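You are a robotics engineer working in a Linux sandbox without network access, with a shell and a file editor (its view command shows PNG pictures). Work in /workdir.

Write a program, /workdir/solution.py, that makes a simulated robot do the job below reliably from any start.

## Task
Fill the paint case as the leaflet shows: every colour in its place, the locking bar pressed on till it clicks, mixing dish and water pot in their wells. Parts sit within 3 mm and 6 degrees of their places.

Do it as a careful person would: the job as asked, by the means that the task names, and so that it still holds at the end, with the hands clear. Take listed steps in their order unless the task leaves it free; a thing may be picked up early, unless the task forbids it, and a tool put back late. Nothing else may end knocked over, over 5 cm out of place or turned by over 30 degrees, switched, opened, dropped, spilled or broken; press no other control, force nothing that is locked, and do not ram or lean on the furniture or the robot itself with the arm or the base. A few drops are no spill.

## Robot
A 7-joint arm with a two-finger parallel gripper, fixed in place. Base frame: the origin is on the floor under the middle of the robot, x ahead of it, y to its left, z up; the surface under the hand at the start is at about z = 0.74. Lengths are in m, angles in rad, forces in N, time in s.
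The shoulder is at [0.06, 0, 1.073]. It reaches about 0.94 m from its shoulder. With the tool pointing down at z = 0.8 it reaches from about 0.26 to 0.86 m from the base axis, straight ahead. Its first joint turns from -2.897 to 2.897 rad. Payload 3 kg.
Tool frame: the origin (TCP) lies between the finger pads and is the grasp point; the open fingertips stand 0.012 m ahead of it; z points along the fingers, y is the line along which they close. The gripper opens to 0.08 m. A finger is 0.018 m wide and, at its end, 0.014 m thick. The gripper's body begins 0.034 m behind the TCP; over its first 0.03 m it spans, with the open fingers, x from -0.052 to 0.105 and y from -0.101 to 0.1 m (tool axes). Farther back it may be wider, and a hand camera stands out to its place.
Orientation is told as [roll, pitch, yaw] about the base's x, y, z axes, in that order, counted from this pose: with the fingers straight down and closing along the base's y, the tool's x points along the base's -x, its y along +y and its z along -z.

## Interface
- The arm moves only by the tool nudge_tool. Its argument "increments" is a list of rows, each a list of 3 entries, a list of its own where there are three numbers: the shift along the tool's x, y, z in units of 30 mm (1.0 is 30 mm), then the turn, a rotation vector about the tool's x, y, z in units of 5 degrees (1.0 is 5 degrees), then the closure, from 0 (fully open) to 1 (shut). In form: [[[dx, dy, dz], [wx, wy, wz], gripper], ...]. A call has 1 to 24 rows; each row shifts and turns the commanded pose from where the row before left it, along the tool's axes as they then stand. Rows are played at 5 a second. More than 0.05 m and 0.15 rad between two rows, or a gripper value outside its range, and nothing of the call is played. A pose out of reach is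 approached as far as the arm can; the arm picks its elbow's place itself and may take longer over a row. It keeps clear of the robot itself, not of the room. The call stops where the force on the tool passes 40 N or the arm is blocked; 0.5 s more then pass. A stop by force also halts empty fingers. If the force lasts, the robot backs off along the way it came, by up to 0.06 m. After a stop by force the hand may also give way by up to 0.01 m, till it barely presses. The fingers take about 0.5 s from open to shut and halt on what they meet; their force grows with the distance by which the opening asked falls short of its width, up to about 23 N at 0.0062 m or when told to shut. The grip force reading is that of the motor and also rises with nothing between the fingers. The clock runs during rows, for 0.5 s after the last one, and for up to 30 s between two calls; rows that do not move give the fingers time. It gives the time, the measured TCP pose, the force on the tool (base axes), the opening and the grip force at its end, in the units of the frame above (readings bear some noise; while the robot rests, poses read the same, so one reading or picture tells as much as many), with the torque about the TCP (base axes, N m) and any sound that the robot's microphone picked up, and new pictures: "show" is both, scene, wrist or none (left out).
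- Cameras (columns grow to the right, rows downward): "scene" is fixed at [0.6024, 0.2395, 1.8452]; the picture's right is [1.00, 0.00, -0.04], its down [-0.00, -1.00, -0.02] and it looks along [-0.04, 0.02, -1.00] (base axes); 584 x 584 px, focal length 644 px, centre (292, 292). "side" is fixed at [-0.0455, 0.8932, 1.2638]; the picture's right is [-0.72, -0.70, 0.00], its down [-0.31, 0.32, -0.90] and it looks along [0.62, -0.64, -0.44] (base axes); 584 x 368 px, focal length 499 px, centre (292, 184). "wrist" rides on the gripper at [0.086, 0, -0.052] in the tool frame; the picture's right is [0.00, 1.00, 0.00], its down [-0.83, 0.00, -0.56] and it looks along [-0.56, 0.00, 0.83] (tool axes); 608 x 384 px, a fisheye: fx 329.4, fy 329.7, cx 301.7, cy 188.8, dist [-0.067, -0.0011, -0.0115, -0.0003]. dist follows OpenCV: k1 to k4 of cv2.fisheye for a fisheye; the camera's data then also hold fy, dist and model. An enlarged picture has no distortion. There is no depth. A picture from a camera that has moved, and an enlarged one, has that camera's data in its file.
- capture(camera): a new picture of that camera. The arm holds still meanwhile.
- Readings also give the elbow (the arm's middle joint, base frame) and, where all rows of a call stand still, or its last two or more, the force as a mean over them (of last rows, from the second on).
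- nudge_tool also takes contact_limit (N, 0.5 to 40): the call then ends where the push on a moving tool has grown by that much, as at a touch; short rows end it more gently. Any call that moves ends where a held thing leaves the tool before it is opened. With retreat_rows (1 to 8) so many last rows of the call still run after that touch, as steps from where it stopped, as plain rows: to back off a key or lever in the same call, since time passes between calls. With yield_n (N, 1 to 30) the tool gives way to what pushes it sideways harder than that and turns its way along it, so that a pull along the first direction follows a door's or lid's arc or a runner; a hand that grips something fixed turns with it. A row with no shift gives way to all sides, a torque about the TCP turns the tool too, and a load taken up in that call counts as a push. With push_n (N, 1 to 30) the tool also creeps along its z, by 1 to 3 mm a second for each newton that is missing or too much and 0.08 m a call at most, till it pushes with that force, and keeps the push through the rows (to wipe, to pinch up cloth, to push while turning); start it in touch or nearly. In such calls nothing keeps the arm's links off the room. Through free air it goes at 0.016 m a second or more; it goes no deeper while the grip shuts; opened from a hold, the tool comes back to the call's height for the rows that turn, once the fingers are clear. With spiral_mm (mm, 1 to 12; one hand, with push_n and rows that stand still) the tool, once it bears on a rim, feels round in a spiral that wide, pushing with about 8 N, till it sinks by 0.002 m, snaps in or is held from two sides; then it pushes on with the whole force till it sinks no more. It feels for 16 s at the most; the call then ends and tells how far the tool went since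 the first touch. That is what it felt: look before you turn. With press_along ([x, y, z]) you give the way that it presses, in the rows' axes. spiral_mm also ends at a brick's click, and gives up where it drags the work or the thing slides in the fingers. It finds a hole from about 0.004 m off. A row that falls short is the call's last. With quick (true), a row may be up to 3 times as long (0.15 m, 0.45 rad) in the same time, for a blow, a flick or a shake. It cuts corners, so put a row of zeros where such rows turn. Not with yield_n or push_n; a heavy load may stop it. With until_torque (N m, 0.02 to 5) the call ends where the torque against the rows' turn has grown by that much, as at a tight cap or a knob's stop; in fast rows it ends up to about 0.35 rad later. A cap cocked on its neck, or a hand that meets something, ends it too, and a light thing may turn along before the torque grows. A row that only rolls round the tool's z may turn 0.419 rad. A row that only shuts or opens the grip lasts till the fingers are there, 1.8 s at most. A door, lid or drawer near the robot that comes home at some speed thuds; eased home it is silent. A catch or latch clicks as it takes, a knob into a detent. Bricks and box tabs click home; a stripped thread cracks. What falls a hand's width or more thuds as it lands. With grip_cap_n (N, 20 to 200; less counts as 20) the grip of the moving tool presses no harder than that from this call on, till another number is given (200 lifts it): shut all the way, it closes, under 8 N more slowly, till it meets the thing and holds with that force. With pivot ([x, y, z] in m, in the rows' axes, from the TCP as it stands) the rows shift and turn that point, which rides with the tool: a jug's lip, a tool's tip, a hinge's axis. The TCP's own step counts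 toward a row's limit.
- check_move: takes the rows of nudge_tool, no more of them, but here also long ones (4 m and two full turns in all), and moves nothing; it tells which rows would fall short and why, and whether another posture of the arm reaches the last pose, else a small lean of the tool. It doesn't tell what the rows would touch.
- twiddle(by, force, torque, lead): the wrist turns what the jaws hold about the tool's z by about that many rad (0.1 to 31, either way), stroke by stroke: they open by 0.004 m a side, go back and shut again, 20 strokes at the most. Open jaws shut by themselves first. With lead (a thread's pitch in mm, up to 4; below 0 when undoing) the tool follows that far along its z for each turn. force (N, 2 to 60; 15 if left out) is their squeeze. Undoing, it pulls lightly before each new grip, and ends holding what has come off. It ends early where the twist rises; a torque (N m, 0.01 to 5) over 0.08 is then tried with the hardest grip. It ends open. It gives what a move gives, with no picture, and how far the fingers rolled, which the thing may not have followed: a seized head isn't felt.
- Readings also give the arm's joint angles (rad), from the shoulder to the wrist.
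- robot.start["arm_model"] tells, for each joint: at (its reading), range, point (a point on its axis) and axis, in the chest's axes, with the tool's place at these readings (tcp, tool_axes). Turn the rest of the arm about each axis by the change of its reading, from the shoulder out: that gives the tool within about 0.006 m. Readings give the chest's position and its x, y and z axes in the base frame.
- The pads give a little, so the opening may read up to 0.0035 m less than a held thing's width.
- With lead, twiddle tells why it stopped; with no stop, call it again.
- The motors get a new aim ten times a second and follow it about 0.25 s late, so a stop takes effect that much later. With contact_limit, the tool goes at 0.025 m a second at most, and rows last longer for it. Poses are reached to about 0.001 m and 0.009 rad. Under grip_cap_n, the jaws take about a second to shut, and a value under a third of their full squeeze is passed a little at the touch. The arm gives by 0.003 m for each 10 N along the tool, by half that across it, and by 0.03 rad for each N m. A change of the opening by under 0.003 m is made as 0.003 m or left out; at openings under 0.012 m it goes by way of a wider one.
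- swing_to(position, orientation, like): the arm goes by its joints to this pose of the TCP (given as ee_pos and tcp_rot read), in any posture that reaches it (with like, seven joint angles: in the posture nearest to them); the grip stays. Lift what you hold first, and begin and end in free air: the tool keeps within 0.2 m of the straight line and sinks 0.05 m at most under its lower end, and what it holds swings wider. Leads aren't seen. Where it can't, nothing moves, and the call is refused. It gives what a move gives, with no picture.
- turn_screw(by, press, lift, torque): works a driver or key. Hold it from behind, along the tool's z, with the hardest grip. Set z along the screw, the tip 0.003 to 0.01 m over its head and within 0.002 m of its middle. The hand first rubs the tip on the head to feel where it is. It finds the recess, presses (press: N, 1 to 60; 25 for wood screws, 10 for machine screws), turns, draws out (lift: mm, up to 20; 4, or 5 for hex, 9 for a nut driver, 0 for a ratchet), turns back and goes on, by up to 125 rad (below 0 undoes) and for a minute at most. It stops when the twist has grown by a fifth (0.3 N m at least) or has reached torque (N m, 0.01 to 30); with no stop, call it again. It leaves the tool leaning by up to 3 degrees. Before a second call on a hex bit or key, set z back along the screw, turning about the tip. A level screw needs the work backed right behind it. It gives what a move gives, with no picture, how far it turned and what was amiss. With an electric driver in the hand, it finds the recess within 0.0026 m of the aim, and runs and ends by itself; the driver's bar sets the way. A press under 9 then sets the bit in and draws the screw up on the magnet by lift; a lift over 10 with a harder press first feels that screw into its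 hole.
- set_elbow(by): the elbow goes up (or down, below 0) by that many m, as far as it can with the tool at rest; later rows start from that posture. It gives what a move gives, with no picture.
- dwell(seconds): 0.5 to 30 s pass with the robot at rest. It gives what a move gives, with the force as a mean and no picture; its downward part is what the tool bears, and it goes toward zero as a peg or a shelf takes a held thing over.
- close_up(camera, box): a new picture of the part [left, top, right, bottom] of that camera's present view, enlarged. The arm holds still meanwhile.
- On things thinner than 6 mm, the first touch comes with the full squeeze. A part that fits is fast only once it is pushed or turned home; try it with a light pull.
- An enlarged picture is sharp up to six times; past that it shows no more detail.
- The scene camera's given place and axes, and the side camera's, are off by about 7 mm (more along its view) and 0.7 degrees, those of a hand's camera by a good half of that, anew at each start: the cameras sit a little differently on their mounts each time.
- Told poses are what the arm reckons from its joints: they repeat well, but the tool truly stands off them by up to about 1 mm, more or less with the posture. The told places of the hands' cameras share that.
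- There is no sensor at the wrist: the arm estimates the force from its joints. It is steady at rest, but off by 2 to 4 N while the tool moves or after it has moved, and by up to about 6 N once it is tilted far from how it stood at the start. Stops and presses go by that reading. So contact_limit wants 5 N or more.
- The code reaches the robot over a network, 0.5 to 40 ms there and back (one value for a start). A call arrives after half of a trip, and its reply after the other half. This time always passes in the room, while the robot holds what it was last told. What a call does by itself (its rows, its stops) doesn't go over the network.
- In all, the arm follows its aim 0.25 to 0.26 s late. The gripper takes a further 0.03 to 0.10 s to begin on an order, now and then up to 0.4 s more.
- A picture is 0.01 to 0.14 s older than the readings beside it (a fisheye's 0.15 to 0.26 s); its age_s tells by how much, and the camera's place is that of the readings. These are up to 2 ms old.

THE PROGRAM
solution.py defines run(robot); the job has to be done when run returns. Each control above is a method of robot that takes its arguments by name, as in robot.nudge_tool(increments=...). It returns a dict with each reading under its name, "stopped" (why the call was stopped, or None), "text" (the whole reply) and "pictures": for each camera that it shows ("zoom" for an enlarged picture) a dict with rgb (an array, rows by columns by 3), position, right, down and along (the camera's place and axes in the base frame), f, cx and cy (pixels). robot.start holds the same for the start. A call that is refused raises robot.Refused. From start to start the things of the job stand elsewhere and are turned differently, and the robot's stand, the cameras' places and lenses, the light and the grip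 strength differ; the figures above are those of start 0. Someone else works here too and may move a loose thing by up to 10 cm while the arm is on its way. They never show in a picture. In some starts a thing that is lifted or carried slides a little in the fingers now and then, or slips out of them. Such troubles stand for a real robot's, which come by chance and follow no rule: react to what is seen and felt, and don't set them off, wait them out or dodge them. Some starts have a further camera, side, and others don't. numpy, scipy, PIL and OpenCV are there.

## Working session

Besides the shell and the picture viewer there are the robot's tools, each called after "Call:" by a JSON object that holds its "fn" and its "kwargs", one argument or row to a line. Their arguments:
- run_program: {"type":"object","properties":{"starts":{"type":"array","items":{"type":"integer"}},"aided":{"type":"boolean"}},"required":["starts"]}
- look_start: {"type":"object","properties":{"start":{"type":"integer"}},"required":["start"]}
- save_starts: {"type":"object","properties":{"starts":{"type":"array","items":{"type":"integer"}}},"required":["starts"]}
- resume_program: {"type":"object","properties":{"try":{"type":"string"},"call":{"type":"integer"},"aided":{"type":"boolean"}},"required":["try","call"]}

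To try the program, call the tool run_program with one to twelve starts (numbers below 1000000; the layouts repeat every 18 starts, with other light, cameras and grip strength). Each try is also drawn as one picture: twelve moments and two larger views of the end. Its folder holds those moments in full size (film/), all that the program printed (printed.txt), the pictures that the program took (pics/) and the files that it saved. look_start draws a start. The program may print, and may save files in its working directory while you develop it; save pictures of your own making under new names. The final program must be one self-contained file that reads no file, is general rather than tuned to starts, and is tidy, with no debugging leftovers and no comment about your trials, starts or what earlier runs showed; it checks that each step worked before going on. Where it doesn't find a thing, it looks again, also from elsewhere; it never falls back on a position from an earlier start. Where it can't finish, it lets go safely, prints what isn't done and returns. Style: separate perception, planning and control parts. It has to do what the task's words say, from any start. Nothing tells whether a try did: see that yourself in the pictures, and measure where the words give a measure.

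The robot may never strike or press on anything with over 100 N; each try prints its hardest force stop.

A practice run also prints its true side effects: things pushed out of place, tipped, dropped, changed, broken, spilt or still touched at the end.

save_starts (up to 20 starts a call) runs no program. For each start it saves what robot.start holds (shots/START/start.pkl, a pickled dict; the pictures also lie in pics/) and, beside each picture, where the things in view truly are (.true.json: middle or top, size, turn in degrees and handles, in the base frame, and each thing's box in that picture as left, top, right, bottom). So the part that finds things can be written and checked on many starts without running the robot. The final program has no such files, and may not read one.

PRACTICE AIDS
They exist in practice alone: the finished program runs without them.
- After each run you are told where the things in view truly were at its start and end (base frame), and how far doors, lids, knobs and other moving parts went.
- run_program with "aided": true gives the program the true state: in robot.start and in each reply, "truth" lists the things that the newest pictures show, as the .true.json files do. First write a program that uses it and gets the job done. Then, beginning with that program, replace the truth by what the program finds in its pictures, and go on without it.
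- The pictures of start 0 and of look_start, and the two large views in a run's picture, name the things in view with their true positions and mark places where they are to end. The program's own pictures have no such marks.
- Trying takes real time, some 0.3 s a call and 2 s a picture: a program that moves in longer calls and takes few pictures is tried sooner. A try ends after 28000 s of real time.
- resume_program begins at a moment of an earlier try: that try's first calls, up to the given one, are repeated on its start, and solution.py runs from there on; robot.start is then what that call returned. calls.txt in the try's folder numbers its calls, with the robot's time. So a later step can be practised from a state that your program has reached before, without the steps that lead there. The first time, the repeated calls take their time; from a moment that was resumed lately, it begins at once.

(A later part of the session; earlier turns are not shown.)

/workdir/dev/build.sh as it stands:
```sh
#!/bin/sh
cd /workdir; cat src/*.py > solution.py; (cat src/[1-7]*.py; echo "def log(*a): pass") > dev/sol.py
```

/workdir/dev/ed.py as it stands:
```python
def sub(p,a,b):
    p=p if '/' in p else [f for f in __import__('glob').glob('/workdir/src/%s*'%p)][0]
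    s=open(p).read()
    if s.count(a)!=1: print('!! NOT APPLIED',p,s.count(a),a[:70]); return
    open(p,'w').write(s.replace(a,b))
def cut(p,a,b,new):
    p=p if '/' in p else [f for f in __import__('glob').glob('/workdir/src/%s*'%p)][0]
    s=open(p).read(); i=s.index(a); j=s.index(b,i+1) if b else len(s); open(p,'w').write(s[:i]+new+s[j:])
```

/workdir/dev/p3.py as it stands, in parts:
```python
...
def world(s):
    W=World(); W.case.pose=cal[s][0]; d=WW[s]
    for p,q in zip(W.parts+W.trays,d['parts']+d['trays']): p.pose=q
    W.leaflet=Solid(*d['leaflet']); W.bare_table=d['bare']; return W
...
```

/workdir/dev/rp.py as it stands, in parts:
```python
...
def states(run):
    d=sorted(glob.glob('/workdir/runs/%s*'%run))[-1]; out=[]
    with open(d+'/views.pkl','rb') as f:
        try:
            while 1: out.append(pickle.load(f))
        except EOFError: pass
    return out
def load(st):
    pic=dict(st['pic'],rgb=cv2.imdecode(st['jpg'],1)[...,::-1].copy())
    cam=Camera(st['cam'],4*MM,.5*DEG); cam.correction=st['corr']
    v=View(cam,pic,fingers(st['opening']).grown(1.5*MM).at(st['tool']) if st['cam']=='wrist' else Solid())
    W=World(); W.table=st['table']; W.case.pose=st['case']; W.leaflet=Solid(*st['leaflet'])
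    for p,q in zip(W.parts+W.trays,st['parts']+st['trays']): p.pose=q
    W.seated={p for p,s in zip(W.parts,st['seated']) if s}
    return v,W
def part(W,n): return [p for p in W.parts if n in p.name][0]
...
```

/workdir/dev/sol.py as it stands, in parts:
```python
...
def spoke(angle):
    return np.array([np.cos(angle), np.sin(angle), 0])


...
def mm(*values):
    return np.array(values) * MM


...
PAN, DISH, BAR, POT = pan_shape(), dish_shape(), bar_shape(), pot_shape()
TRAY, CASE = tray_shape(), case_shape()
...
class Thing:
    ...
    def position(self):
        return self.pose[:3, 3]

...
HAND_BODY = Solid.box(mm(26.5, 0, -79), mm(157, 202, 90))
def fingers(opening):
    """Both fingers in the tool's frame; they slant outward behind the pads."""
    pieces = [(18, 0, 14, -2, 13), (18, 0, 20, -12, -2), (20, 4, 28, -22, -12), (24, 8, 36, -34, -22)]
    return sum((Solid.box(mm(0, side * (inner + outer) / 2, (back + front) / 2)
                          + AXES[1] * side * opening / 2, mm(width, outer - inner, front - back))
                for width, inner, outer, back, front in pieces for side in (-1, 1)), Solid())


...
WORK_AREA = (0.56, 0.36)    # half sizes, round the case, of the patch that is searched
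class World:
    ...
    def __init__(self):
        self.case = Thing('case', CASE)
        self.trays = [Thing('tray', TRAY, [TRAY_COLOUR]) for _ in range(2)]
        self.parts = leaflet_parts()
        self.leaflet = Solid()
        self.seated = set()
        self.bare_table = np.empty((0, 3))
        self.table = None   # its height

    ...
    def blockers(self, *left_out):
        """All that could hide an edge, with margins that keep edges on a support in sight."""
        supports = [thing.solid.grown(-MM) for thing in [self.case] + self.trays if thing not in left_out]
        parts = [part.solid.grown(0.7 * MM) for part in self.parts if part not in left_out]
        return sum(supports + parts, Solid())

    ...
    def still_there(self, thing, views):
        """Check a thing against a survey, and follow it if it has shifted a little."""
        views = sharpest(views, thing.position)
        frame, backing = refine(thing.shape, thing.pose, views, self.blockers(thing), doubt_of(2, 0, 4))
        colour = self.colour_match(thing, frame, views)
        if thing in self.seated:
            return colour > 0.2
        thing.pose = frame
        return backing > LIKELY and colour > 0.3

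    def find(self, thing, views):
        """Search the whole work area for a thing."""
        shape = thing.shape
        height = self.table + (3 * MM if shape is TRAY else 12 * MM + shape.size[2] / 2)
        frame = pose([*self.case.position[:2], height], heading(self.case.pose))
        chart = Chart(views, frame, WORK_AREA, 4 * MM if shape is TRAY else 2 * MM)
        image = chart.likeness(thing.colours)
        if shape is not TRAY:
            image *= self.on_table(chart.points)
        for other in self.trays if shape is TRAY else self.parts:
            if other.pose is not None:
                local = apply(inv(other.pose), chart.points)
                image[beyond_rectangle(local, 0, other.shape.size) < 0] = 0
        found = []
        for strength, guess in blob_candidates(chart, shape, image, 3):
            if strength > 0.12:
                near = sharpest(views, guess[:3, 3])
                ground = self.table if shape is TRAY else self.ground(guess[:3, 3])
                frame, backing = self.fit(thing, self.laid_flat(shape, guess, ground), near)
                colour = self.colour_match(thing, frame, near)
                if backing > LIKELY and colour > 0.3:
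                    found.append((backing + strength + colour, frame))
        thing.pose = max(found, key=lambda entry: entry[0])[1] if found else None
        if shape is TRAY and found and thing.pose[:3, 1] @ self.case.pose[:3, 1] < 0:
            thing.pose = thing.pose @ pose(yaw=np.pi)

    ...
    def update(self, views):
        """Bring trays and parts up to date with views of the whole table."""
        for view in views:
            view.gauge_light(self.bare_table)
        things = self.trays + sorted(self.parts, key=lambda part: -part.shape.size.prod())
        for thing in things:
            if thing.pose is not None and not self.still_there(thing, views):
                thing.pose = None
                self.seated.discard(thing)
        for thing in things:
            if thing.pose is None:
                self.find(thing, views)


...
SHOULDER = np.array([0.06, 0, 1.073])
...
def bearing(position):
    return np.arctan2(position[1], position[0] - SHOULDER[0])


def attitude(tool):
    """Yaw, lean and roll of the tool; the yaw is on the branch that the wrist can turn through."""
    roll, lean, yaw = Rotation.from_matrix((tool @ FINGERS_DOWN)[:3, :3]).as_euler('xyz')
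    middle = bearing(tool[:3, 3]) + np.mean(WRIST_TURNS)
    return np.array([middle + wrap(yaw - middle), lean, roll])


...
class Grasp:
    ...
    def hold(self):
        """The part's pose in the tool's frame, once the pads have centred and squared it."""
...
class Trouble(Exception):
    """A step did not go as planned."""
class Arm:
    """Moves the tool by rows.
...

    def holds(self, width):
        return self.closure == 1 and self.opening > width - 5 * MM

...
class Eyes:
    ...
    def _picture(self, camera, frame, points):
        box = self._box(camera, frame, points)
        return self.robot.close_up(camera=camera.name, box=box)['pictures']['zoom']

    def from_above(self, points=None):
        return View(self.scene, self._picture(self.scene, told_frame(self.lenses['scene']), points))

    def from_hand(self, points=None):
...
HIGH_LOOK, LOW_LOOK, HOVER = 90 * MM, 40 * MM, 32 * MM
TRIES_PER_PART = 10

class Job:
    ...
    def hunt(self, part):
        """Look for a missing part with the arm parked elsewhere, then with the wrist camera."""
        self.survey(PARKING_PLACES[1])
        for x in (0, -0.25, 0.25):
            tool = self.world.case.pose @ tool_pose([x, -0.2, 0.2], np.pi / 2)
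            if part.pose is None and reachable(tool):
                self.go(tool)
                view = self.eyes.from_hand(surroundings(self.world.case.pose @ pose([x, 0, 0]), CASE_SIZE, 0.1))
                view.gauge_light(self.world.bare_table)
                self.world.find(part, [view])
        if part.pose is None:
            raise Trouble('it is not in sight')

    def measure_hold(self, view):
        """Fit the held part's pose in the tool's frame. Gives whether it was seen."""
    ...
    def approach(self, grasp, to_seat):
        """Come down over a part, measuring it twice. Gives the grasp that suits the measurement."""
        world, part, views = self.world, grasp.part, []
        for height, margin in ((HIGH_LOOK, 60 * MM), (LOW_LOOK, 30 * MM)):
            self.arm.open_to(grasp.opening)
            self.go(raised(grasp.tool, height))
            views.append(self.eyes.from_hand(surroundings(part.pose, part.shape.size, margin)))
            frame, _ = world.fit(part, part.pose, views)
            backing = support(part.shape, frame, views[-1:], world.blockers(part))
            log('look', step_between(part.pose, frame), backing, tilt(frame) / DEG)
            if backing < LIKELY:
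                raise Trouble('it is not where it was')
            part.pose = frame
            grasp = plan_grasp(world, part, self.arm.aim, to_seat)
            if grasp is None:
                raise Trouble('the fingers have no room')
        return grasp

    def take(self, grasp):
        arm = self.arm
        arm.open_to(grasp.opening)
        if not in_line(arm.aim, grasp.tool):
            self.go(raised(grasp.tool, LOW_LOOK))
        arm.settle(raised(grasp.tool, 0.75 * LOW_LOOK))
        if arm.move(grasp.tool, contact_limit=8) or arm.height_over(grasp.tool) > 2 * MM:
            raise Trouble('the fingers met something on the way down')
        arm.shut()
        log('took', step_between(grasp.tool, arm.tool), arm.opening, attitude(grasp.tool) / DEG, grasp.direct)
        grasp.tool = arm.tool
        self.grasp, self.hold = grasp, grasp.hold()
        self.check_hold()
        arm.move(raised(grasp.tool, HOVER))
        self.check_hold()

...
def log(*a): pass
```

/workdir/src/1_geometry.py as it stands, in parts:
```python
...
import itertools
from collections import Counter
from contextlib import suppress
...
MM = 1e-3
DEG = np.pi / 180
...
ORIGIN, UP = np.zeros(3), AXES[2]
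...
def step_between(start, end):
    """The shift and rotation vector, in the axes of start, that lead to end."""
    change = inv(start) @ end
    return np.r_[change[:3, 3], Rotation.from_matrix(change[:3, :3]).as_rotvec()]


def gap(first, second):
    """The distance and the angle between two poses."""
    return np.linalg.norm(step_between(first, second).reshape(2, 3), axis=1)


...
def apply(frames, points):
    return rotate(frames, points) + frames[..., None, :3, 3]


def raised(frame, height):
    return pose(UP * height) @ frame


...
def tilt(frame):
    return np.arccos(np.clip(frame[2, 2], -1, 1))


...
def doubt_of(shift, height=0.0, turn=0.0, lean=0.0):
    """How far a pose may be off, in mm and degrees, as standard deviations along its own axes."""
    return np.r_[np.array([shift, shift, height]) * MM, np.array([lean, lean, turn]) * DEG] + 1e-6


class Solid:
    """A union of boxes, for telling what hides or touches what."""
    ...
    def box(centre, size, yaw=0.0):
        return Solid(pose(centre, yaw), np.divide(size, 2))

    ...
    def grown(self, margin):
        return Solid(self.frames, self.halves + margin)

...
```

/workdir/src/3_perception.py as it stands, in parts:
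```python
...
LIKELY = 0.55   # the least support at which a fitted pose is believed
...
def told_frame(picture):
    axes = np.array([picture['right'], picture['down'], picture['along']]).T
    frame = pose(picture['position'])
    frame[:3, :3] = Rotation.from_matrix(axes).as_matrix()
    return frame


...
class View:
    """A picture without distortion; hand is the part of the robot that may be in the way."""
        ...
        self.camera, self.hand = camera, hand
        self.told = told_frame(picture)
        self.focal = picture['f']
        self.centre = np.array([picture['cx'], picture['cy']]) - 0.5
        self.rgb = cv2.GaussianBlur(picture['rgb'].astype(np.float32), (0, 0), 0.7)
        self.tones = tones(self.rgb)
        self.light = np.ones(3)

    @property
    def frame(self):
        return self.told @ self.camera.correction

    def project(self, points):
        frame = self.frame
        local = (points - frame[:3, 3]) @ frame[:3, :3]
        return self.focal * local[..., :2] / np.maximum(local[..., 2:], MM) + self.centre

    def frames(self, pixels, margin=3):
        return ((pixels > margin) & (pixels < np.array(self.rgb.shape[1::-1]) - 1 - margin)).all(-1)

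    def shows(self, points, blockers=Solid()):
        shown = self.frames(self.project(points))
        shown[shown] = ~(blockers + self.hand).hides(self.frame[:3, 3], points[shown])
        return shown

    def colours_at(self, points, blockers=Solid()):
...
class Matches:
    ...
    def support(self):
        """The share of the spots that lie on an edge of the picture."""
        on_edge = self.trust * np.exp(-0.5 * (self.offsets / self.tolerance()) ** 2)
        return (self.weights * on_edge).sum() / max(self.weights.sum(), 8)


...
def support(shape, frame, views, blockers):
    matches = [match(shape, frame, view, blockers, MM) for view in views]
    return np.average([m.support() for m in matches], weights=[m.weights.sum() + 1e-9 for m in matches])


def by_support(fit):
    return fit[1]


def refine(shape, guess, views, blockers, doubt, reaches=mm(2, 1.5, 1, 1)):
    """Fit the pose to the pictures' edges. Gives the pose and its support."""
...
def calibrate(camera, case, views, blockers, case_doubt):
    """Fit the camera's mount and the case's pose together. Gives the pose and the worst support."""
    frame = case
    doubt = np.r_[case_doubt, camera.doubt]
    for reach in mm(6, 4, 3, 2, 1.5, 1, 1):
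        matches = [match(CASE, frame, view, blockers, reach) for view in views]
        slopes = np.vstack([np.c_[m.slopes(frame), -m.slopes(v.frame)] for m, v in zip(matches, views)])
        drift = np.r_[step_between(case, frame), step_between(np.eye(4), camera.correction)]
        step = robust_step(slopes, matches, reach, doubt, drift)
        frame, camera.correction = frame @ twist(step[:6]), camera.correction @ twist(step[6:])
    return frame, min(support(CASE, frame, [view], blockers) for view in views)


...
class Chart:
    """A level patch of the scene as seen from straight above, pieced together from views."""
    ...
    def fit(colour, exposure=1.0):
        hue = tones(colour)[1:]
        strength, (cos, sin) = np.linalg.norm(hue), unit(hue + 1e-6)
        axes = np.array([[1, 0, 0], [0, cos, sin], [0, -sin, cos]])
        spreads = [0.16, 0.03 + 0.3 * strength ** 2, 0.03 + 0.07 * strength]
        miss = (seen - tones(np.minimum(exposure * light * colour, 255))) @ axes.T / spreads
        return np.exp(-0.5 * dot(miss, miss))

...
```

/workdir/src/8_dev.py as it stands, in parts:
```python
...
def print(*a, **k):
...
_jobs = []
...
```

View /workdir/v/a.png

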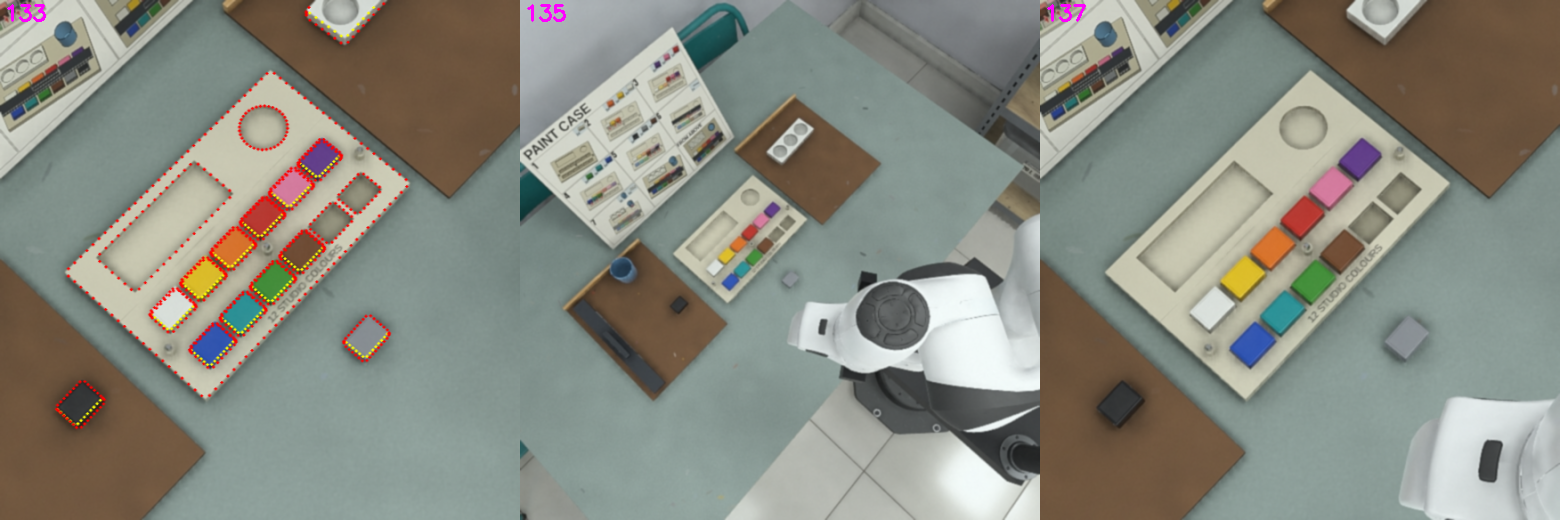

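```bash
cd /workdir; cat > /tmp/t.py <<'E'
import sys; sys.path.insert(0,'/workdir/dev')
from rp import *
import glob,os
np.set_printoptions(precision=2)
for d in sorted(glob.glob('runs/01[45]*')):
    S=states(os.path.basename(d))
    n=[i for i,s in enumerate(S) if s['table']][0]
    W=load(S[n])[1]; corr=[s['corr'] for s in S[n:] if s['cam']=='wrist'][0]
    out=[];res=[]
    for s in S[:n]:
        if s['cam']=='wrist':
            v=load(dict(s,corr=corr))[0]
            f,b=refine(CASE,W.case.pose,[v],Solid(),doubt_of(2,2,1))
            out.append((support(CASE,W.case.pose,[v],Solid()),b)); res.append(gap(f,W.case.pose)[0]/MM)
    sg=[l.split()[-1][:4] for l in open(d+'/log.txt') if l.startswith('sighting')]
    print(d[5:],np.array(out)[:,0],np.array(res).round(1),*sg, step_between(np.eye(4),corr)[:3]/MM)
E
python /tmp/t.py
```

```text
014_start0 [0.97 0.96 0.99 0.97] [0.1 0.3 0.1 0.1] 0.97 0.98 0.99 0.97 [ 0.65  0.19 -2.54]
014_start4 [0.96 0.94 0.97 0.98 0.97] [0.2 0.3 0.1 0.  0. ] 0.96 0.96 0.95 0.98 0.93 [-4.35 -4.68 -0.72]
014_start5 [0.97 0.95 0.95 0.96 0.94] [0.3 0.3 0.3 0.2 0.2] 0.98 0.97 0.98 0.98 0.95 [1.94 0.83 3.29]
014_start6 [0.97 0.96 0.93 0.98 0.96] [0.1 0.3 0.5 0.1 0.2] 0.98 0.98 0.97 0.97 0.97 [ 3.46 -0.64 -5.77]
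014_start8 [0.98 0.98 0.94 0.97 0.96] [0.1 0.1 0.3 0.3 0.2] 0.98 0.97 0.96 0.98 0.96 [-0.17 -3.17 -1.44]
014_start9 [0.98 0.82 0.97 0.96 0.91] [0.2 0.6 0.2 0.3 0.2] 0.96 0.96 0.92 0.92 0.93 [ 2.92  0.31 -0.63]
015_start10 [0.97 0.96 0.77 0.96 0.96] [0.1 0.2 0.7 0.3 0.2] 0.97 0.96 0.93 0.97 0.92 [-1.48  2.16 -2.49]
015_start11 [0.97 0.98 0.98 0.99 0.97] [0.1 0.1 0.  0.1 0. ] 0.96 0.97 0.98 0.97 0.95 [-1.01 -0.9  -1.57]
015_start12 [0.97 0.95 0.89 0.92 0.95] [0.3 0.2 0.5 0.6 0.2] 0.90 0.92 0.92 0.87 0.82 [ 2.25 -1.61 -3.59]
015_start13 [0.96 0.94 0.87 0.98 0.98] [0.3 0.3 0.5 0.3 0.1] 0.96 0.94 0.96 0.95 0.93 [ 1.59  1.31 -1.36]
015_start14 [0.97 0.95 0.94 0.98 0.94] [0.2 0.3 0.3 0.1 0.1] 0.94 0.92 0.95 0.95 0.86 [ 3.84  1.36 -0.16]
015_start15 [0.97 0.96 0.97 0.99 0.95] [0.2 0.2 0.2 0.1 0.1] 0.98 0.97 0.97 0.98 0.95 [ 1.2   2.24 -9.33]
015_start16 [0.98 0.97 0.98 0.98 0.98] [0.2 0.2 0.1 0.2 0.1] 0.97 0.97 0.96 0.92 0.92 [-1.63 -2.28 -0.57]
015_start17 [0.96 0.94 0.94 0.97 0.91] [0.  0.2 0.3 0.2 0.3] 0.89 0.86 0.88 0.88 0.90 [ 2.6  -0.29  7.72]
015_start7 [0.95 0.95 0.96 0.98 0.95] [0.2 0.2 0.3 0.2 0. ] 0.96 0.95 0.98 0.97 0.95 [ 0.07 -0.39 -0.49]
015_start8 [0.98 0.98 0.81 0.98 0.97] [0.2 0.2 0.8 0.2 0.1] 0.98 0.97 0.97 0.98 0.96 [-0.65 -3.41 -1.1 ]
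```

```bash
cd /workdir; cat > /tmp/e.py <<'E'
import sys; sys.path.insert(0,'/workdir/dev')
from ed import *
sub('3','''    return frame, min(support(CASE, frame, [view], blockers) for view in views)
''','''    return frame, min(refine(CASE, frame, [view], blockers, doubt_of(1, 1))[1] for view in views)
''')
sub('3','''def by_support(fit):''','''def convincing(backing, colour):
    """Whether a fit is believed. Faint edges will do where the colour is plainly the right one."""
    return backing > LIKELY and colour > 0.3 or backing > 0.3 and colour > 0.8


def by_support(fit):''')
sub('4','''        return backing > LIKELY and colour > 0.3

''','''        return convincing(backing, colour)

''')
sub('4','''                if backing > LIKELY and colour > 0.3:
''','''                refuted = any(gap(frame, spot)[0] < 8 * MM for spot in self.refuted[thing])
                if convincing(backing, colour) and not refuted:
''')
sub('4','''        self.seated = set()
''','''        self.seated = set()
        self.refuted = defaultdict(list)    # for each part, the poses where a close look found nothing
''')
sub('1','import Counter','import Counter, defaultdict')
sub('4','''            if thing.pose is not None and not self.still_there(thing, views):
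''','''            in_sight = thing.pose is not None and views[0].shows(thing.position[None])[0]
            if in_sight and not self.still_there(thing, views):
''')
sub('6','''        return View(self.scene, self._picture(self.scene, told_frame(self.lenses['scene']), points))
''','''        picture = self._picture(self.scene, told_frame(self.lenses['scene']), points)
        return View(self.scene, picture, self.arm.solid)
''')
sub('6','''    def holds(self, width):''','''    @property
    def solid(self):
        """The hand and the arm's links, generously."""
        tool, elbow = self.tool, np.array(self.reading['elbow'])
        joints = [apply(tool, mm(0, 0, -120)[None])[0], apply(tool, mm(0, 0, -330)[None])[0], elbow, SHOULDER]
        links = (Solid.box(point, [0.15] * 3) for ends in zip(joints, joints[1:])
                 for point in np.linspace(*ends, 5))
        return sum(links, (HAND_BODY + fingers(self.opening)).grown(10 * MM).at(tool))

    def holds(self, width):''')
sub('7','''            frame, _ = world.fit(part, part.pose, views)
            backing = support(part.shape, frame, views[-1:], world.blockers(part))
            log('look', step_between(part.pose, frame), backing, tilt(frame) / DEG)
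            if backing < LIKELY:
                raise Trouble('it is not where it was')
''','''            frame, _ = world.fit(part, part.pose, views)
            frame, backing = refine(part.shape, frame, views[-1:], world.blockers(part), doubt_of(1, 0, 1))
            log('look', step_between(part.pose, frame), backing, tilt(frame) / DEG)
            if backing < LIKELY:
                if backing < 0.25:
                    world.refuted[part].append(part.pose)
                part.pose = None
                raise Trouble('it is not where it was')
''')
sub('7','''        if part.pose is None:
            raise Trouble('it is not in sight')
''','''        if part.pose is None:
            self.world.refuted.clear()
            raise Trouble('it is not in sight')
''')
sub('7','''        self.grasp, self.hold = grasp, grasp.hold()
''','''        self.grasp, self.hold = grasp, grasp.hold()
        self.world.refuted.clear()
''')
sub('7','TRIES_PER_PART = 10','TRIES_PER_PART = 14')
E
python /tmp/e.py; cat >> src/8_dev.py <<'E'


DROP = 0.0
if DROP:
    _rng = np.random.default_rng()
    _order = Arm._order

    def _dropping(self, control, **k):
        j = _jobs[0] if _jobs else None
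        rows = k.get('increments')
        if j and j.grasp and rows and len(k) == 1 and self.closure == 1 and len(rows) > 7 and self.opening > 0.005 \
                and sum(np.hypot(*r[0][:2]) for r in rows) > 2 and _rng.random() < DROP * (1 if j.grasp.part.shape is PAN else 1.3):
            at = int(_rng.integers(max(1, len(rows) - 9), len(rows) - 3))
            rows = [r if i < at else [r[0], r[1], float(1 - (self.opening + 0.008) / 0.08)] for i, r in enumerate(rows)][:at + 4]
            _order(self, control, increments=rows)
            _order(self, control, increments=[[[0, 0, 0], [0, 0, 0], 1.0]] * 3)
            self.reading['stopped'] = 'DROPPED ' + j.grasp.part.name
            return
        _order(self, control, **k)
    Arm._order = _dropping
E
sh dev/build.sh; cat > /tmp/t2.py <<'E'
import sys; sys.path.insert(0,'/workdir/dev')
from rp import *
import time
S=states('015_start7')
class R: pass
ims=[]
for n in (131,135):
    v,W=load(S[n]); t=S[n]['tool']; a=Arm.__new__(Arm)
    b=bearing(t[:3,3])
    a.reading=dict(ee_pos=t[:3,3],tcp_rot=attitude(t)[::-1],elbow=SHOULDER+spoke(b)*-0.1+UP*.31,gripper_width=.04)
    v.hand=a.solid; t0=time.time()
    ch=Chart([v],raised(W.case.pose,0),WORK_AREA,2*MM); print(time.time()-t0)
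    im=np.clip(v.rgb,0,255).astype(np.uint8).copy()
    px=v.project(ch.points[~ch.seen][::5]).astype(int); ok=(px>=0).all(1)&(px<len(im)).all(1); im[px[ok,1],px[ok,0]]=(255,0,0)
    ims.append(cv2.resize(im,(500,500)))
cv2.imwrite('v/a.png',np.hstack(ims)[...,::-1])
E
python /tmp/t2.py; python /tmp/t.py | cut -c1-50 | head -3
```

```text
0.7657599449157715
0.4792366027832031
014_start0 [0.97 0.96 0.99 0.97] [0.1 0.3 0.1 0.1]
014_start4 [0.96 0.94 0.97 0.98 0.97] [0.2 0.3 0.1
014_start5 [0.97 0.95 0.95 0.96 0.94] [0.3 0.3 0.3
```

View /workdir/v/a.png

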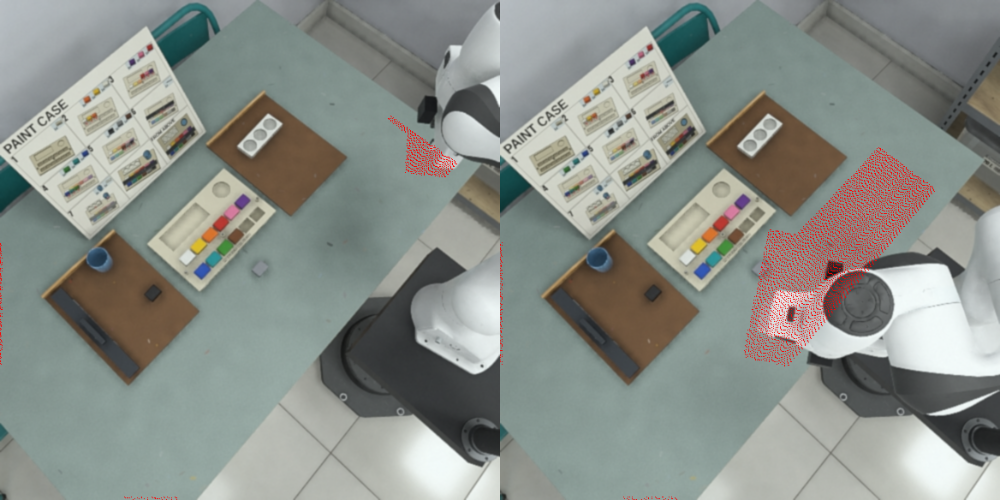

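```bash
cd /workdir; sed -i 's/^DROP = 0.0/DROP = 0.4/' src/8_dev.py; sh dev/build.sh; cat > dev/cyc.sh <<'E'
#!/bin/sh
# usage: cyc.sh run 'from-regex' 'to-regex'
grep '^==\|^down\|^SPIRAL\|^hold\|^case\|^took\|^  pic\|^seat\|^look\|^>>\|^SWING\|^press' /workdir/runs/$1/log.txt | cut -c1-110 | sed -n "/$2/,/$3/p" | paste -sd'|' | sed 's/|==/\n==/g'
E
chmod +x dev/cyc.sh
```

```text
(no output)
```

Call:
{"fn": "run_program", "kwargs": {
  "starts": [1,2,3,9],
  "aided": true
}}

```text
start 1: the program ran to its end; ended at 836 s after 644 calls; force stops 0; side effects: none; picture: runs/016_start1/film.png
truly, at the start (base frame, m): paint case middle [0.72, 0.12, 0.755], turned -90.0 degrees; white paint pan middle [0.735, -0.057, 0.754], turned 146.0 degrees; yellow paint pan middle [0.583, 0.328, 0.754], turned -104.0 degrees; orange paint pan middle [0.581, -0.072, 0.753], turned 99.0 degrees; red paint pan middle [0.643, 0.444, 0.754], turned -176.0 degrees; pink paint pan middle [0.655, 0.396, 0.754], turned 58.0 degrees; purple paint pan middle [0.638, -0.215, 0.754], turned 178.0 degrees; blue paint pan middle [0.643, -0.075, 0.754], turned 57.0 degrees; teal paint pan middle [0.679, -0.269, 0.754], turned -127.0 degrees; green paint pan middle [0.761, 0.337, 0.754], turned -82.0 degrees; brown paint pan middle [0.687, -0.139, 0.754], turned 152.0 degrees; grey paint pan middle [0.76, 0.417, 0.754], turned -95.0 degrees; black paint pan middle [0.659, 0.321, 0.754], turned -31.0 degrees; mixing dish middle [0.795, -0.16, 0.754], turned -87.0 degrees; water pot middle [0.836, 0.368, 0.771], turned -89.0 degrees; locking bar middle [0.724, 0.492, 0.757], turned 1.0 degrees
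truly, at the end (base frame, m): paint case middle [0.72, 0.12, 0.755], turned -90.0 degrees; white paint pan middle [0.709, 0.221, 0.754], turned -90.0 degrees; yellow paint pan middle [0.709, 0.181, 0.754], turned 90.0 degrees; orange paint pan middle [0.709, 0.14, 0.754], turned -89.0 degrees; red paint pan middle [0.709, 0.1, 0.754], turned -90.0 degrees; pink paint pan middle [0.709, 0.06, 0.754], turned 91.0 degrees; purple paint pan middle [0.709, 0.021, 0.754], turned 90.0 degrees; blue paint pan middle [0.659, 0.22, 0.754], turned 91.0 degrees; teal paint pan middle [0.714, -0.027, 0.758], turned -134.0 degrees; green paint pan middle [0.761, 0.337, 0.754], turned -82.0 degrees; brown paint pan middle [0.687, -0.139, 0.754], turned 152.0 degrees; grey paint pan middle [0.76, 0.417, 0.754], turned -95.0 degrees; black paint pan middle [0.659, 0.321, 0.754], turned -31.0 degrees; mixing dish middle [0.56, 0.12, 0.748], turned -90.0 degrees; water pot middle [0.836, 0.368, 0.771], turned -89.0 degrees; locking bar middle [0.724, 0.492, 0.757], turned 1.0 degrees
yellow pan: the arm did not arrive (DROPPED yellow pan)
yellow pan: set down on the table
yellow pan: it is not where it was
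orange pan: set down on the table
orange pan: the arm did not arrive (DROPPED orange pan)
orange pan: the arm did not arrive (DROPPED orange pan)
red pan: set down on the table
red pan: the arm did not arrive (DROPPED red pan)
red pan: the arm did not arrive (DROPPED red pan)
red pan: set down on the table
red pan: the arm did not arrive (DROPPED red pan)
teal pan: the arm did not arrive (DROPPED teal pan)
teal pan: the arm did not arrive (DROPPED mixing dish)
mixing dish: set down on the table
teal pan: the fingers have no room
teal pan: the fingers have no room
teal pan: the fingers have no room
teal pan: the fingers have no room
teal pan: the fingers have no room
teal pan: the fingers have no room
teal pan: the fingers have no room
teal pan: the fingers have no room
teal pan: the fingers have no room
teal pan: the fingers have no room
teal pan: the fingers have no room
Not done: teal pan, green pan, brown pan, grey pan, black pan, locking bar, mixing dish, water pot

start 2: the program ran to its end; ended at 1109 s after 838 calls; force stops 0; side effects: none; picture: runs/016_start2/film.png
truly, at the start (base frame, m): paint case middle [0.663, 0.163, 0.755], turned -92.0 degrees; white paint pan middle [0.607, -0.032, 0.754], turned 126.0 degrees; yellow paint pan middle [0.539, 0.347, 0.754], turned -80.0 degrees; orange paint pan middle [0.562, -0.133, 0.754], turned 4.0 degrees; red paint pan middle [0.536, 0.45, 0.754], turned 119.0 degrees; pink paint pan middle [0.662, 0.438, 0.754], turned 84.0 degrees; purple paint pan middle [0.527, -0.084, 0.752], turned -43.0 degrees; blue paint pan middle [0.543, -0.031, 0.754], turned -174.0 degrees; teal paint pan middle [0.585, -0.211, 0.754], turned 113.0 degrees; green paint pan middle [0.715, 0.38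, 0.754], turned -82.0 degrees; brown paint pan middle [0.626, -0.087, 0.754], turned 55.0 degrees; grey paint pan middle [0.715, 0.46, 0.754], turned -96.0 degrees; black paint pan middle [0.616, 0.367, 0.754], turned -120.0 degrees; mixing dish middle [0.745, -0.11, 0.754], turned -87.0 degrees; water pot middle [0.79, 0.41, 0.771], turned -90.0 degrees; locking bar middle [0.68, 0.535, 0.757], turned 0.0 degrees
truly, at the end (base frame, m): paint case middle [0.661, 0.163, 0.755], turned -92.0 degrees; white paint pan middle [0.653, 0.263, 0.754], turned -92.0 degrees; yellow paint pan middle [0.651, 0.223, 0.754], turned 88.0 degrees; orange paint pan middle [0.65, 0.183, 0.754], turned 88.0 degrees; red paint pan middle [0.65, 0.143, 0.754], turned -92.0 degrees; pink paint pan middle [0.648, 0.103, 0.754], turned 88.0 degrees; purple paint pan middle [0.647, 0.063, 0.754], turned -92.0 degrees; blue paint pan middle [0.603, 0.264, 0.754], turned -91.0 degrees; teal paint pan middle [0.601, 0.224, 0.754], turned 88.0 degrees; green paint pan middle [0.6, 0.185, 0.754], turned -92.0 degrees; brown paint pan middle [0.599, 0.144, 0.754], turned 88.0 degrees; grey paint pan middle [0.467, 0.168, 0.753], turned -93.0 degrees; black paint pan middle [0.616, 0.367, 0.754], turned -120.0 degrees; mixing dish middle [0.745, -0.11, 0.754], turned -87.0 degrees; water pot middle [0.79, 0.41, 0.771], turned -90.0 degrees; locking bar middle [0.535, 0.221, 0.754], turned 90.0 degrees
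yellow pan: the arm did not arrive (DROPPED yellow pan)
yellow pan: the arm did not arrive (DROPPED yellow pan)
yellow pan: it is not where it was
red pan: the arm did not arrive (DROPPED red pan)
red pan: the arm did not arrive (DROPPED red pan)
red pan: set down on the table
pink pan: the arm did not arrive (DROPPED pink pan)
purple pan: set down on the table
purple pan: the arm did not arrive (DROPPED purple pan)
blue pan: the arm did not arrive (DROPPED blue pan)
grey pan: the arm did not arrive (DROPPED grey pan)
grey pan: the fingers have no room
grey pan: it is not in sight
grey pan: it is not where it was
grey pan: it is not where it was
grey pan: it is not in sight
grey pan: it is not where it was
grey pan: it is not where it was
grey pan: the arm did not arrive (DROPPED locking bar)
grey pan: the fingers have no room
grey pan: set down on the table
grey pan: it is not where it was
grey pan: it is not where it was
grey pan: the fingers have no room
Not done: grey pan, black pan, locking bar, mixing dish, water pot

start 3: the program ran to its end; ended at 488 s after 376 calls; force stops 0; side effects: none; picture: runs/016_start3/film.png
truly, at the start (base frame, m): paint case middle [0.703, 0.119, 0.755], turned -90.0 degrees; white paint pan middle [0.718, -0.075, 0.754], turned 126.0 degrees; yellow paint pan middle [0.65, 0.412, 0.754], turned 79.0 degrees; orange paint pan middle [0.622, -0.177, 0.754], turned -119.0 degrees; red paint pan middle [0.58, 0.397, 0.753], turned 154.0 degrees; pink paint pan middle [0.645, 0.358, 0.754], turned -31.0 degrees; purple paint pan middle [0.681, -0.203, 0.754], turned 41.0 degrees; blue paint pan middle [0.578, -0.097, 0.752], turned -24.0 degrees; teal paint pan middle [0.738, -0.167, 0.754], turned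 84.0 degrees; green paint pan middle [0.765, 0.33, 0.754], turned -82.0 degrees; brown paint pan middle [0.689, -0.143, 0.754], turned 62.0 degrees; grey paint pan middle [0.765, 0.41, 0.754], turned -96.0 degrees; black paint pan middle [0.655, 0.294, 0.754], turned 34.0 degrees; mixing dish middle [0.795, -0.16, 0.754], turned -87.0 degrees; water pot middle [0.84, 0.36, 0.771], turned -90.0 degrees; locking bar middle [0.73, 0.485, 0.757], turned 0.0 degrees
truly, at the end (base frame, m): paint case middle [0.703, 0.119, 0.755], turned -90.0 degrees; white paint pan middle [0.691, 0.218, 0.754], turned -90.0 degrees; yellow paint pan middle [0.692, 0.178, 0.754], turned 90.0 degrees; orange paint pan middle [0.692, 0.138, 0.754], turned -90.0 degrees; red paint pan middle [0.692, 0.099, 0.754], turned 90.0 degrees; pink paint pan middle [0.692, 0.059, 0.754], turned -90.0 degrees; purple paint pan middle [0.673, -0.053, 0.759], turned -85.0 degrees; blue paint pan middle [0.578, -0.097, 0.752], turned -24.0 degrees; teal paint pan middle [0.738, -0.167, 0.754], turned 84.0 degrees; green paint pan middle [0.765, 0.33, 0.754], turned -82.0 degrees; brown paint pan middle [0.689, -0.143, 0.754], turned 62.0 degrees; grey paint pan middle [0.765, 0.41, 0.754], turned -96.0 degrees; black paint pan middle [0.655, 0.294, 0.754], turned 34.0 degrees; mixing dish middle [0.795, -0.16, 0.754], turned -87.0 degrees; water pot middle [0.84, 0.36, 0.771], turned -90.0 degrees; locking bar middle [0.73, 0.485, 0.757], turned 0.0 degrees
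white pan: the arm did not arrive (stopped in row 5: the held thing left the tool; the commanded pose is now the measured one)
red pan: set down on the table
purple pan: the arm did not arrive (DROPPED purple pan)
purple pan: it is not where it was
purple pan: it is not where it was
purple pan: it is not where it was
purple pan: it is not where it was
purple pan: it is not where it was
purple pan: it is not where it was
purple pan: it is not where it was
purple pan: it is not where it was
purple pan: it is not where it was
purple pan: it is not where it was
purple pan: it is not where it was
purple pan: it is not where it was
purple pan: it is not where it was
Not done: purple pan, blue pan, teal pan, green pan, brown pan, grey pan, black pan, locking bar, mixing dish, water pot

start 9: the program ran to its end; ended at 1224 s after 919 calls; force stops 0; side effects: none; picture: runs/016_start9/film.png
truly, at the start (base frame, m): paint case middle [0.599, 0.406, 0.755], turned -46.0 degrees; white paint pan middle [0.732, 0.251, 0.754], turned -46.0 degrees; yellow paint pan middle [0.375, 0.635, 0.754], turned 81.0 degrees; orange paint pan middle [0.709, 0.122, 0.754], turned 83.0 degrees; red paint pan middle [0.358, 0.511, 0.754], turned -99.0 degrees; pink paint pan middle [0.409, 0.6, 0.754], turned 35.0 degrees; purple paint pan middle [0.781, 0.103, 0.754], turned -51.0 degrees; blue paint pan middle [0.682, 0.202, 0.754], turned -53.0 degrees; teal paint pan middle [0.875, 0.139, 0.754], turned -68.0 degrees; green paint pan middle [0.484, 0.598, 0.754], turned -37.0 degrees; brown paint pan middle [0.803, 0.209, 0.754], turned 29.0 degrees; grey paint pan middle [0.428, 0.654, 0.754], turned -51.0 degrees; black paint pan middle [0.435, 0.548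, 0.754], turned -43.0 degrees; mixing dish middle [0.852, 0.272, 0.754], turned -42.0 degrees; water pot middle [0.516, 0.672, 0.771], turned -45.0 degrees; locking bar middle [0.35, 0.682, 0.757], turned 45.0 degrees
truly, at the end (base frame, m): paint case middle [0.599, 0.405, 0.755], turned -46.0 degrees; white paint pan middle [0.522, 0.47, 0.754], turned -46.0 degrees; yellow paint pan middle [0.549, 0.441, 0.754], turned 134.0 degrees; orange paint pan middle [0.577, 0.412, 0.754], turned 134.0 degrees; red paint pan middle [0.605, 0.383, 0.754], turned -46.0 degrees; pink paint pan middle [0.632, 0.355, 0.754], turned -46.0 degrees; purple paint pan middle [0.66, 0.326, 0.754], turned -46.0 degrees; blue paint pan middle [0.485, 0.435, 0.754], turned -46.0 degrees; teal paint pan middle [0.513, 0.406, 0.754], turned -46.0 degrees; green paint pan middle [0.541, 0.378, 0.754], turned -46.0 degrees; brown paint pan middle [0.568, 0.349, 0.754], turned -46.0 degrees; grey paint pan middle [0.596, 0.32, 0.754], turned -46.0 degrees; black paint pan middle [0.624, 0.291, 0.754], turned -46.0 degrees; mixing dish middle [0.605, 0.475, 0.754], turned -46.0 degrees; water pot middle [0.718, 0.524, 0.763], turned -46.0 degrees; locking bar middle [0.573, 0.38, 0.773], turned 134.0 degrees
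pink pan: the arm did not arrive (DROPPED pink pan)
pink pan: the arm did not arrive (DROPPED pink pan)
teal pan: the arm did not arrive (DROPPED teal pan)
teal pan: the arm did not arrive (DROPPED teal pan)
locking bar: the arm did not arrive (DROPPED locking bar)
mixing dish: the arm did not arrive (DROPPED mixing dish)
mixing dish: the arm did not arrive (DROPPED mixing dish)
water pot: the arm did not arrive (DROPPED water pot)
water pot: it is not where it was
water pot: it is not where it was
water pot: it is not where it was
water pot: it is not in sight
water pot: it is not where it was
water pot: the fingers have no room
water pot: it is not where it was
water pot: it is not where it was
water pot: the fingers have no room
water pot: it is not in sight
water pot: it is not where it was
water pot: it is not where it was
water pot: it is not in sight
Not done: water pot
```

```bash
cd /workdir; for s in 1 2 3 9; do dev/cyc.sh 016_start$s '==' 'Not done' | tail -15 | grep -v '^== [a-z ]* [0-9.]* \[\]|>> [a-z ]*: the fingers have no room' | head -6 | cut -c1-420; echo; done; python - <<'E'
import sys; sys.path.insert(0,'/workdir/dev')
from rp import *
for s in (1,2,3,9):
    S=states('016_start%d'%s); print(s,len(S))
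E
```

```text
== blue pan 638.7 []|  pic 157|look [-1.1 0.3 -0.0 | 0.0 0.0 0.5] 0.968 1.207e-06|  pic 158|look [0.1 0.0 -0.0 | -0.0 0.0 0.1] 0.9789 8.538e-07|took [-0.1 -0.4 -0.2 | -0.1 0.3 -0.0] 0.0248 [57.5 -0.   0. ] True|  pic 159|hold [0.5 1.1 -0.1 | 0.1 0.2 -0.4] 0.9921 0.0248|  pic 160|hold [0.5 -0.6 0.5 | 0.0 -0.6 0.2] 0.9967 0.0248|case [0.7 0.6 0.1 | -0.0 -0.0 0.0] 0.928|  pic 161|hold [0.1 0.1 -0.6 | 0.2 0.0 -0.3] 0.987
== teal pan 674.4 []|  pic 167|look [-1.0 0.3 -0.0 | 0.0 0.0 -0.5] 0.9636 0|  pic 168|look [0.1 -0.0 -0.0 | 0.0 0.0 0.1] 0.9593 0|took [-0.3 -0.6 0.0 | 0.0 0.0 0.3] 0.0248 [53.3 -0.   0. ] True|  pic 169|hold [0.1 0.8 -0.0 | -0.1 -0.0 -0.1] 0.9979 0.0248|>> teal pan: the arm did not arrive (DROPPED teal pan)
== teal pan 699.1 []|  pic 174|look [1.0 -0.3 -0.0 | -0.0 -0.0 -0.0] 0.9543 0|  pic 175|look [-0.1 -0.1 -0.0 | 0.0 -0.0 0.0] 0.9641 1.909e-06|took [-0.5 0.1 0.5 | 0.1 -0.1 0.4] 0.05 [93.1 -0.   0. ] False|  pic 176|hold [0.9 0.8 0.0 | 0.5 -0.1 0.4] 0.9693 0.05|>> teal pan: the arm did not arrive (DROPPED mixing dish)
== teal pan 731.9 []|  pic 181|look [-0.6 -0.4 -0.0 | 0.0 0.0 0.1] 0.9075 1.207e-06|  pic 182|look [0.3 0.4 -0.7 | 1.0 -0.3 0.0] 0.9476 1.013|took [-0.0 -0.4 0.1 | 0.1 -0.1 -0.1] 0.0503 [85.6 -0.  -7. ] False|  pic 183|hold [0.1 1.3 0.1 | 2.2 0.2 -0.2] 0.779 0.0503|>> mixing dish: set down on the table

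== brown pan 715.6 []|  pic 179|look [0.1 0.3 -0.0 | 0.0 0.0 -0.2] 0.8393 1.207e-06|  pic 180|look [0.3 0.1 -0.0 | 0.0 0.0 0.3] 0.9143 0|took [0.8 -0.1 0.8 | 0.1 -0.0 -0.0] 0.0252 [55.9 -0.   0. ] True|  pic 181|hold [0.2 -0.9 -0.3 | -0.1 -0.2 0.3] 0.9629 0.0252|  pic 182|hold [-0.1 0.3 0.1 | -0.2 -0.1 -0.1] 0.9946 0.0252|case [0.1 0.4 -0.2 | -0.0 -0.0 -0.0] 0.9278|  pic 183|hold [0.6 0.4 -0.2 | -0.0 0.2 -0.1] 0.9927
== grey pan 752.4 []|  pic 189|look [0.3 0.6 0.0 | -0.0 -0.0 -0.5] 0.9777 8.538e-07|  pic 190|look [0.0 0.1 0.0 | 0.0 -0.0 -0.0] 0.9867 1.909e-06|took [0.1 -0.2 -0.2 | -0.0 -0.1 -0.1] 0.0253 [84.1 -0.  -7. ] True|  pic 191|hold [0.3 -0.7 0.0 | 3.3 -0.3 -1.8] 0.8121 0.0253|>> grey pan: the arm did not arrive (DROPPED grey pan)
== grey pan 783 ['grey pan']|>> grey pan: the fingers have no room
== grey pan 798.3 ['grey pan']|  pic 208|  pic 209|  pic 210|>> grey pan: it is not in sight
== grey pan 824 ['grey pan']|  pic 219|  pic 220|  pic 221|look [-4.6 4.0 1.7 | 6.3 -5.0 1.6] 0.2607 0|>> grey pan: it is not where it was
== grey pan 850.4 ['grey pan']|  pic 230|  pic 231|  pic 232|look [-6.1 2.6 0.8 | 5.3 -6.1 2.2] 0.2488 1.479e-06|>> grey pan: it is not where it was

== pink pan 259.6 []|  pic 65|look [1.1 -0.3 0.0 | -0.0 -0.0 -0.3] 0.9749 8.538e-07|  pic 66|look [-0.7 -0.0 -0.0 | 0.0 0.0 0.1] 0.9872 1.479e-06|took [-0.3 -0.0 -0.0 | 0.0 -0.0 0.4] 0.0252 [-31.  -0.  -0.] True|  pic 67|hold [0.2 -0.3 0.1 | 0.0 0.0 0.1] 0.9778 0.0252|  pic 68|hold [0.4 -0.4 -0.3 | 0.0 -0.4 0.2] 0.9742 0.0252|case [-0.2 0.5 -0.2 | 0.0 0.0 0.1] 0.9188|  pic 69|hold [0.0 -0.6 -0.2 | 0.1 -0.3 0.0] 0.977
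== purple pan 296.3 []|  pic 75|look [0.5 0.0 -0.0 | 0.0 0.0 -0.1] 0.9696 1.207e-06|  pic 76|look [-0.3 0.1 -0.0 | 0.0 0.0 0.1] 0.9818 8.538e-07|took [0.3 0.7 0.1 | 0.1 -0.0 -0.3] 0.0252 [41.4 -0.   0. ] True|  pic 77|hold [0.1 0.8 0.4 | 0.4 -0.1 -0.4] 0.9896 0.0252|>> purple pan: the arm did not arrive (DROPPED purple pan)
== purple pan 323.4 []|  pic 82|look [-6.0 -1.9 3.3 | -1.7 4.1 -0.9] 0.4565 15.6|>> purple pan: it is not where it was
== purple pan 336.6 []|  pic 87|look [-8.7 7.9 -0.0 | -0.0 -0.0 -0.9] 0.4758 8.538e-07|>> purple pan: it is not where it was
== purple pan 349.5 []|  pic 92|look [-9.6 -2.5 -0.3 | -15.9 -2.3 -0.3] 0.4097 0|>> purple pan: it is not where it was
== purple pan 364.4 []|  pic 97|look [1.7 -3.1 6.4 | -5.6 -4.0 -2.3] 0.4477 6.925|>> purple pan: it is not where it was

== mixing dish 834.9 []|  pic 190|look [0.2 0.1 -0.0 | -0.0 -0.0 -0.0] 0.937 1.207e-06|  pic 191|look [-0.1 0.2 0.0 | 0.0 0.0 0.0] 0.9061 1.479e-06|took [0.2 -0.2 0.4 | -0.4 0.0 -0.2] 0.0498 [134.  -0.   0.] True|  pic 192|hold [-0.0 0.0 -0.5 | -0.3 -0.2 -0.2] 0.8825 0.0498|  pic 193|hold [0.0 0.0 0.4 | -0.2 -0.1 0.0] 0.9483 0.0498|case [0.5 -0.3 0.4 | -0.0 0.0 -0.1] 0.8231|  pic 194|hold [0.1 -0.0 -0.2 | 0.1 0.0 -0.
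== water pot 871.8 []|  pic 200|look [1.8 -1.8 0.0 | -0.0 -0.0 4.7] 0.9679 0|  pic 201|look [-0.8 -0.5 0.0 | 0.0 -0.0 -0.5] 0.9712 0|took [-0.3 -0.0 -0.4 | -0.1 -0.0 -0.3] 0.049 [202.6  14.    0. ] True|  pic 202|hold [0.3 0.0 0.8 | -0.3 -0.2 -0.4] 0.9797 0.049|>> water pot: the arm did not arrive (DROPPED water pot)
== water pot 907.7 []|  pic 207|look [4.8 -4.8 -0.0 | 0.0 -0.0 -1.0] 0.1217 1.479e-06|>> water pot: it is not where it was
== water pot 928.3 ['water pot']|  pic 216|  pic 217|look [-1.1 -1.2 6.5 | -2.6 -0.8 0.3] 0.2506 0|>> water pot: it is not where it was
== water pot 962.7 ['water pot']|  pic 226|  pic 227|look [7.6 11.9 -0.0 | -0.0 0.0 2.4] 0.1157 8.538e-07|>> water pot: it is not where it was
== water pot 988 ['water pot']|  pic 236|  pic 237|  pic 238|>> water pot: it is not in sight

1 228
2 320
3 143
9 318
```

```bash
cd /workdir; python - <<'E'
import sys; sys.path.insert(0,'/workdir/dev')
from rp import *
ims=[]
for s,ns in ((1,[172,186]),(2,[194,221]),(3,[80,82]),(9,[205,207])):
    S=states('016_start%d'%s)
    for n in ns:
        v,W=load(S[n]); im=cv2.resize(np.clip(v.rgb,0,255).astype(np.uint8),(400,400),interpolation=cv2.INTER_AREA); cv2.putText(im,'%d/%d'%(s,n),(4,20),0,.7,(255,0,255),2); ims.append(im)
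    for t in S[-1]['truth'] or []:
        if t.get('tilt',0)>5: print(s,t)
cv2.imwrite('v/a.png',np.vstack([np.hstack(ims[::2]),np.hstack(ims[1::2])])[...,::-1])
E
grep -h TRUE runs/016_start1/log.txt | tail -1; for s in 1 2 3 9; do grep -n 'DROPPED' runs/016_start$s/log.txt | tail -1; wc -l runs/016_start$s/calls.txt; done; head -5 runs/016_start3/calls.txt | cut -c1-200
```

```text
1 {'name': 'yellow paint pan', 'centre': [0.709, 0.181, 0.754], 'size': [0.034, 0.026, 0.016], 'yaw': 90.0, 'tilt': 180, 'foot_top_z': [0.746, 0.762]}
1 {'name': 'teal paint pan', 'centre': [0.714, -0.027, 0.758], 'size': [0.034, 0.026, 0.016], 'yaw': -134.0, 'tilt': 35, 'foot_top_z': [0.739, 0.777]}
2 {'name': 'grey paint pan', 'centre': [0.467, 0.168, 0.753], 'size': [0.034, 0.026, 0.016], 'yaw': -93.0, 'tilt': 90, 'foot_top_z': [0.74, 0.766]}
3 {'name': 'purple paint pan', 'centre': [0.673, -0.053, 0.759], 'size': [0.034, 0.026, 0.016], 'yaw': -85.0, 'tilt': 90, 'foot_top_z': [0.746, 0.772]}
3 {'name': 'blue paint pan', 'centre': [0.578, -0.097, 0.752], 'size': [0.034, 0.026, 0.016], 'yaw': -24.0, 'tilt': 14, 'foot_top_z': [0.74, 0.765]}
9 {'name': 'pink paint pan', 'centre': [0.632, 0.355, 0.754], 'size': [0.034, 0.026, 0.016], 'yaw': -46.0, 'tilt': 180, 'foot_top_z': [0.746, 0.762]}
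9 {'name': 'teal paint pan', 'centre': [0.513, 0.406, 0.754], 'size': [0.034, 0.026, 0.016], 'yaw': -46.0, 'tilt': 180, 'foot_top_z': [0.746, 0.762]}
9 {'name': 'water pot', 'centre': [0.718, 0.524, 0.763], 'size': [0.05, 0.05, 0.05], 'yaw': -46.0, 'tilt': 86, 'foot_top_z': [0.735, 0.792]}
    TRUE [207.  55.   4.] -44 35 [0.739, 0.777]
633:>> teal pan: the arm did not arrive (DROPPED mixing dish)
644 runs/016_start1/calls.txt
821:>> grey pan: the arm did not arrive (DROPPED locking bar)
838 runs/016_start2/calls.txt
257:>> purple pan: the arm did not arrive (DROPPED purple pan)
376 runs/016_start3/calls.txt
761:>> water pot: the arm did not arrive (DROPPED water pot)
919 runs/016_start9/calls.txt
1 1.5 s nudge_tool
2 1.5 s close_up
3 3.5 s close_up
4 7.0 s nudge_tool
5 7.0 s close_up
```

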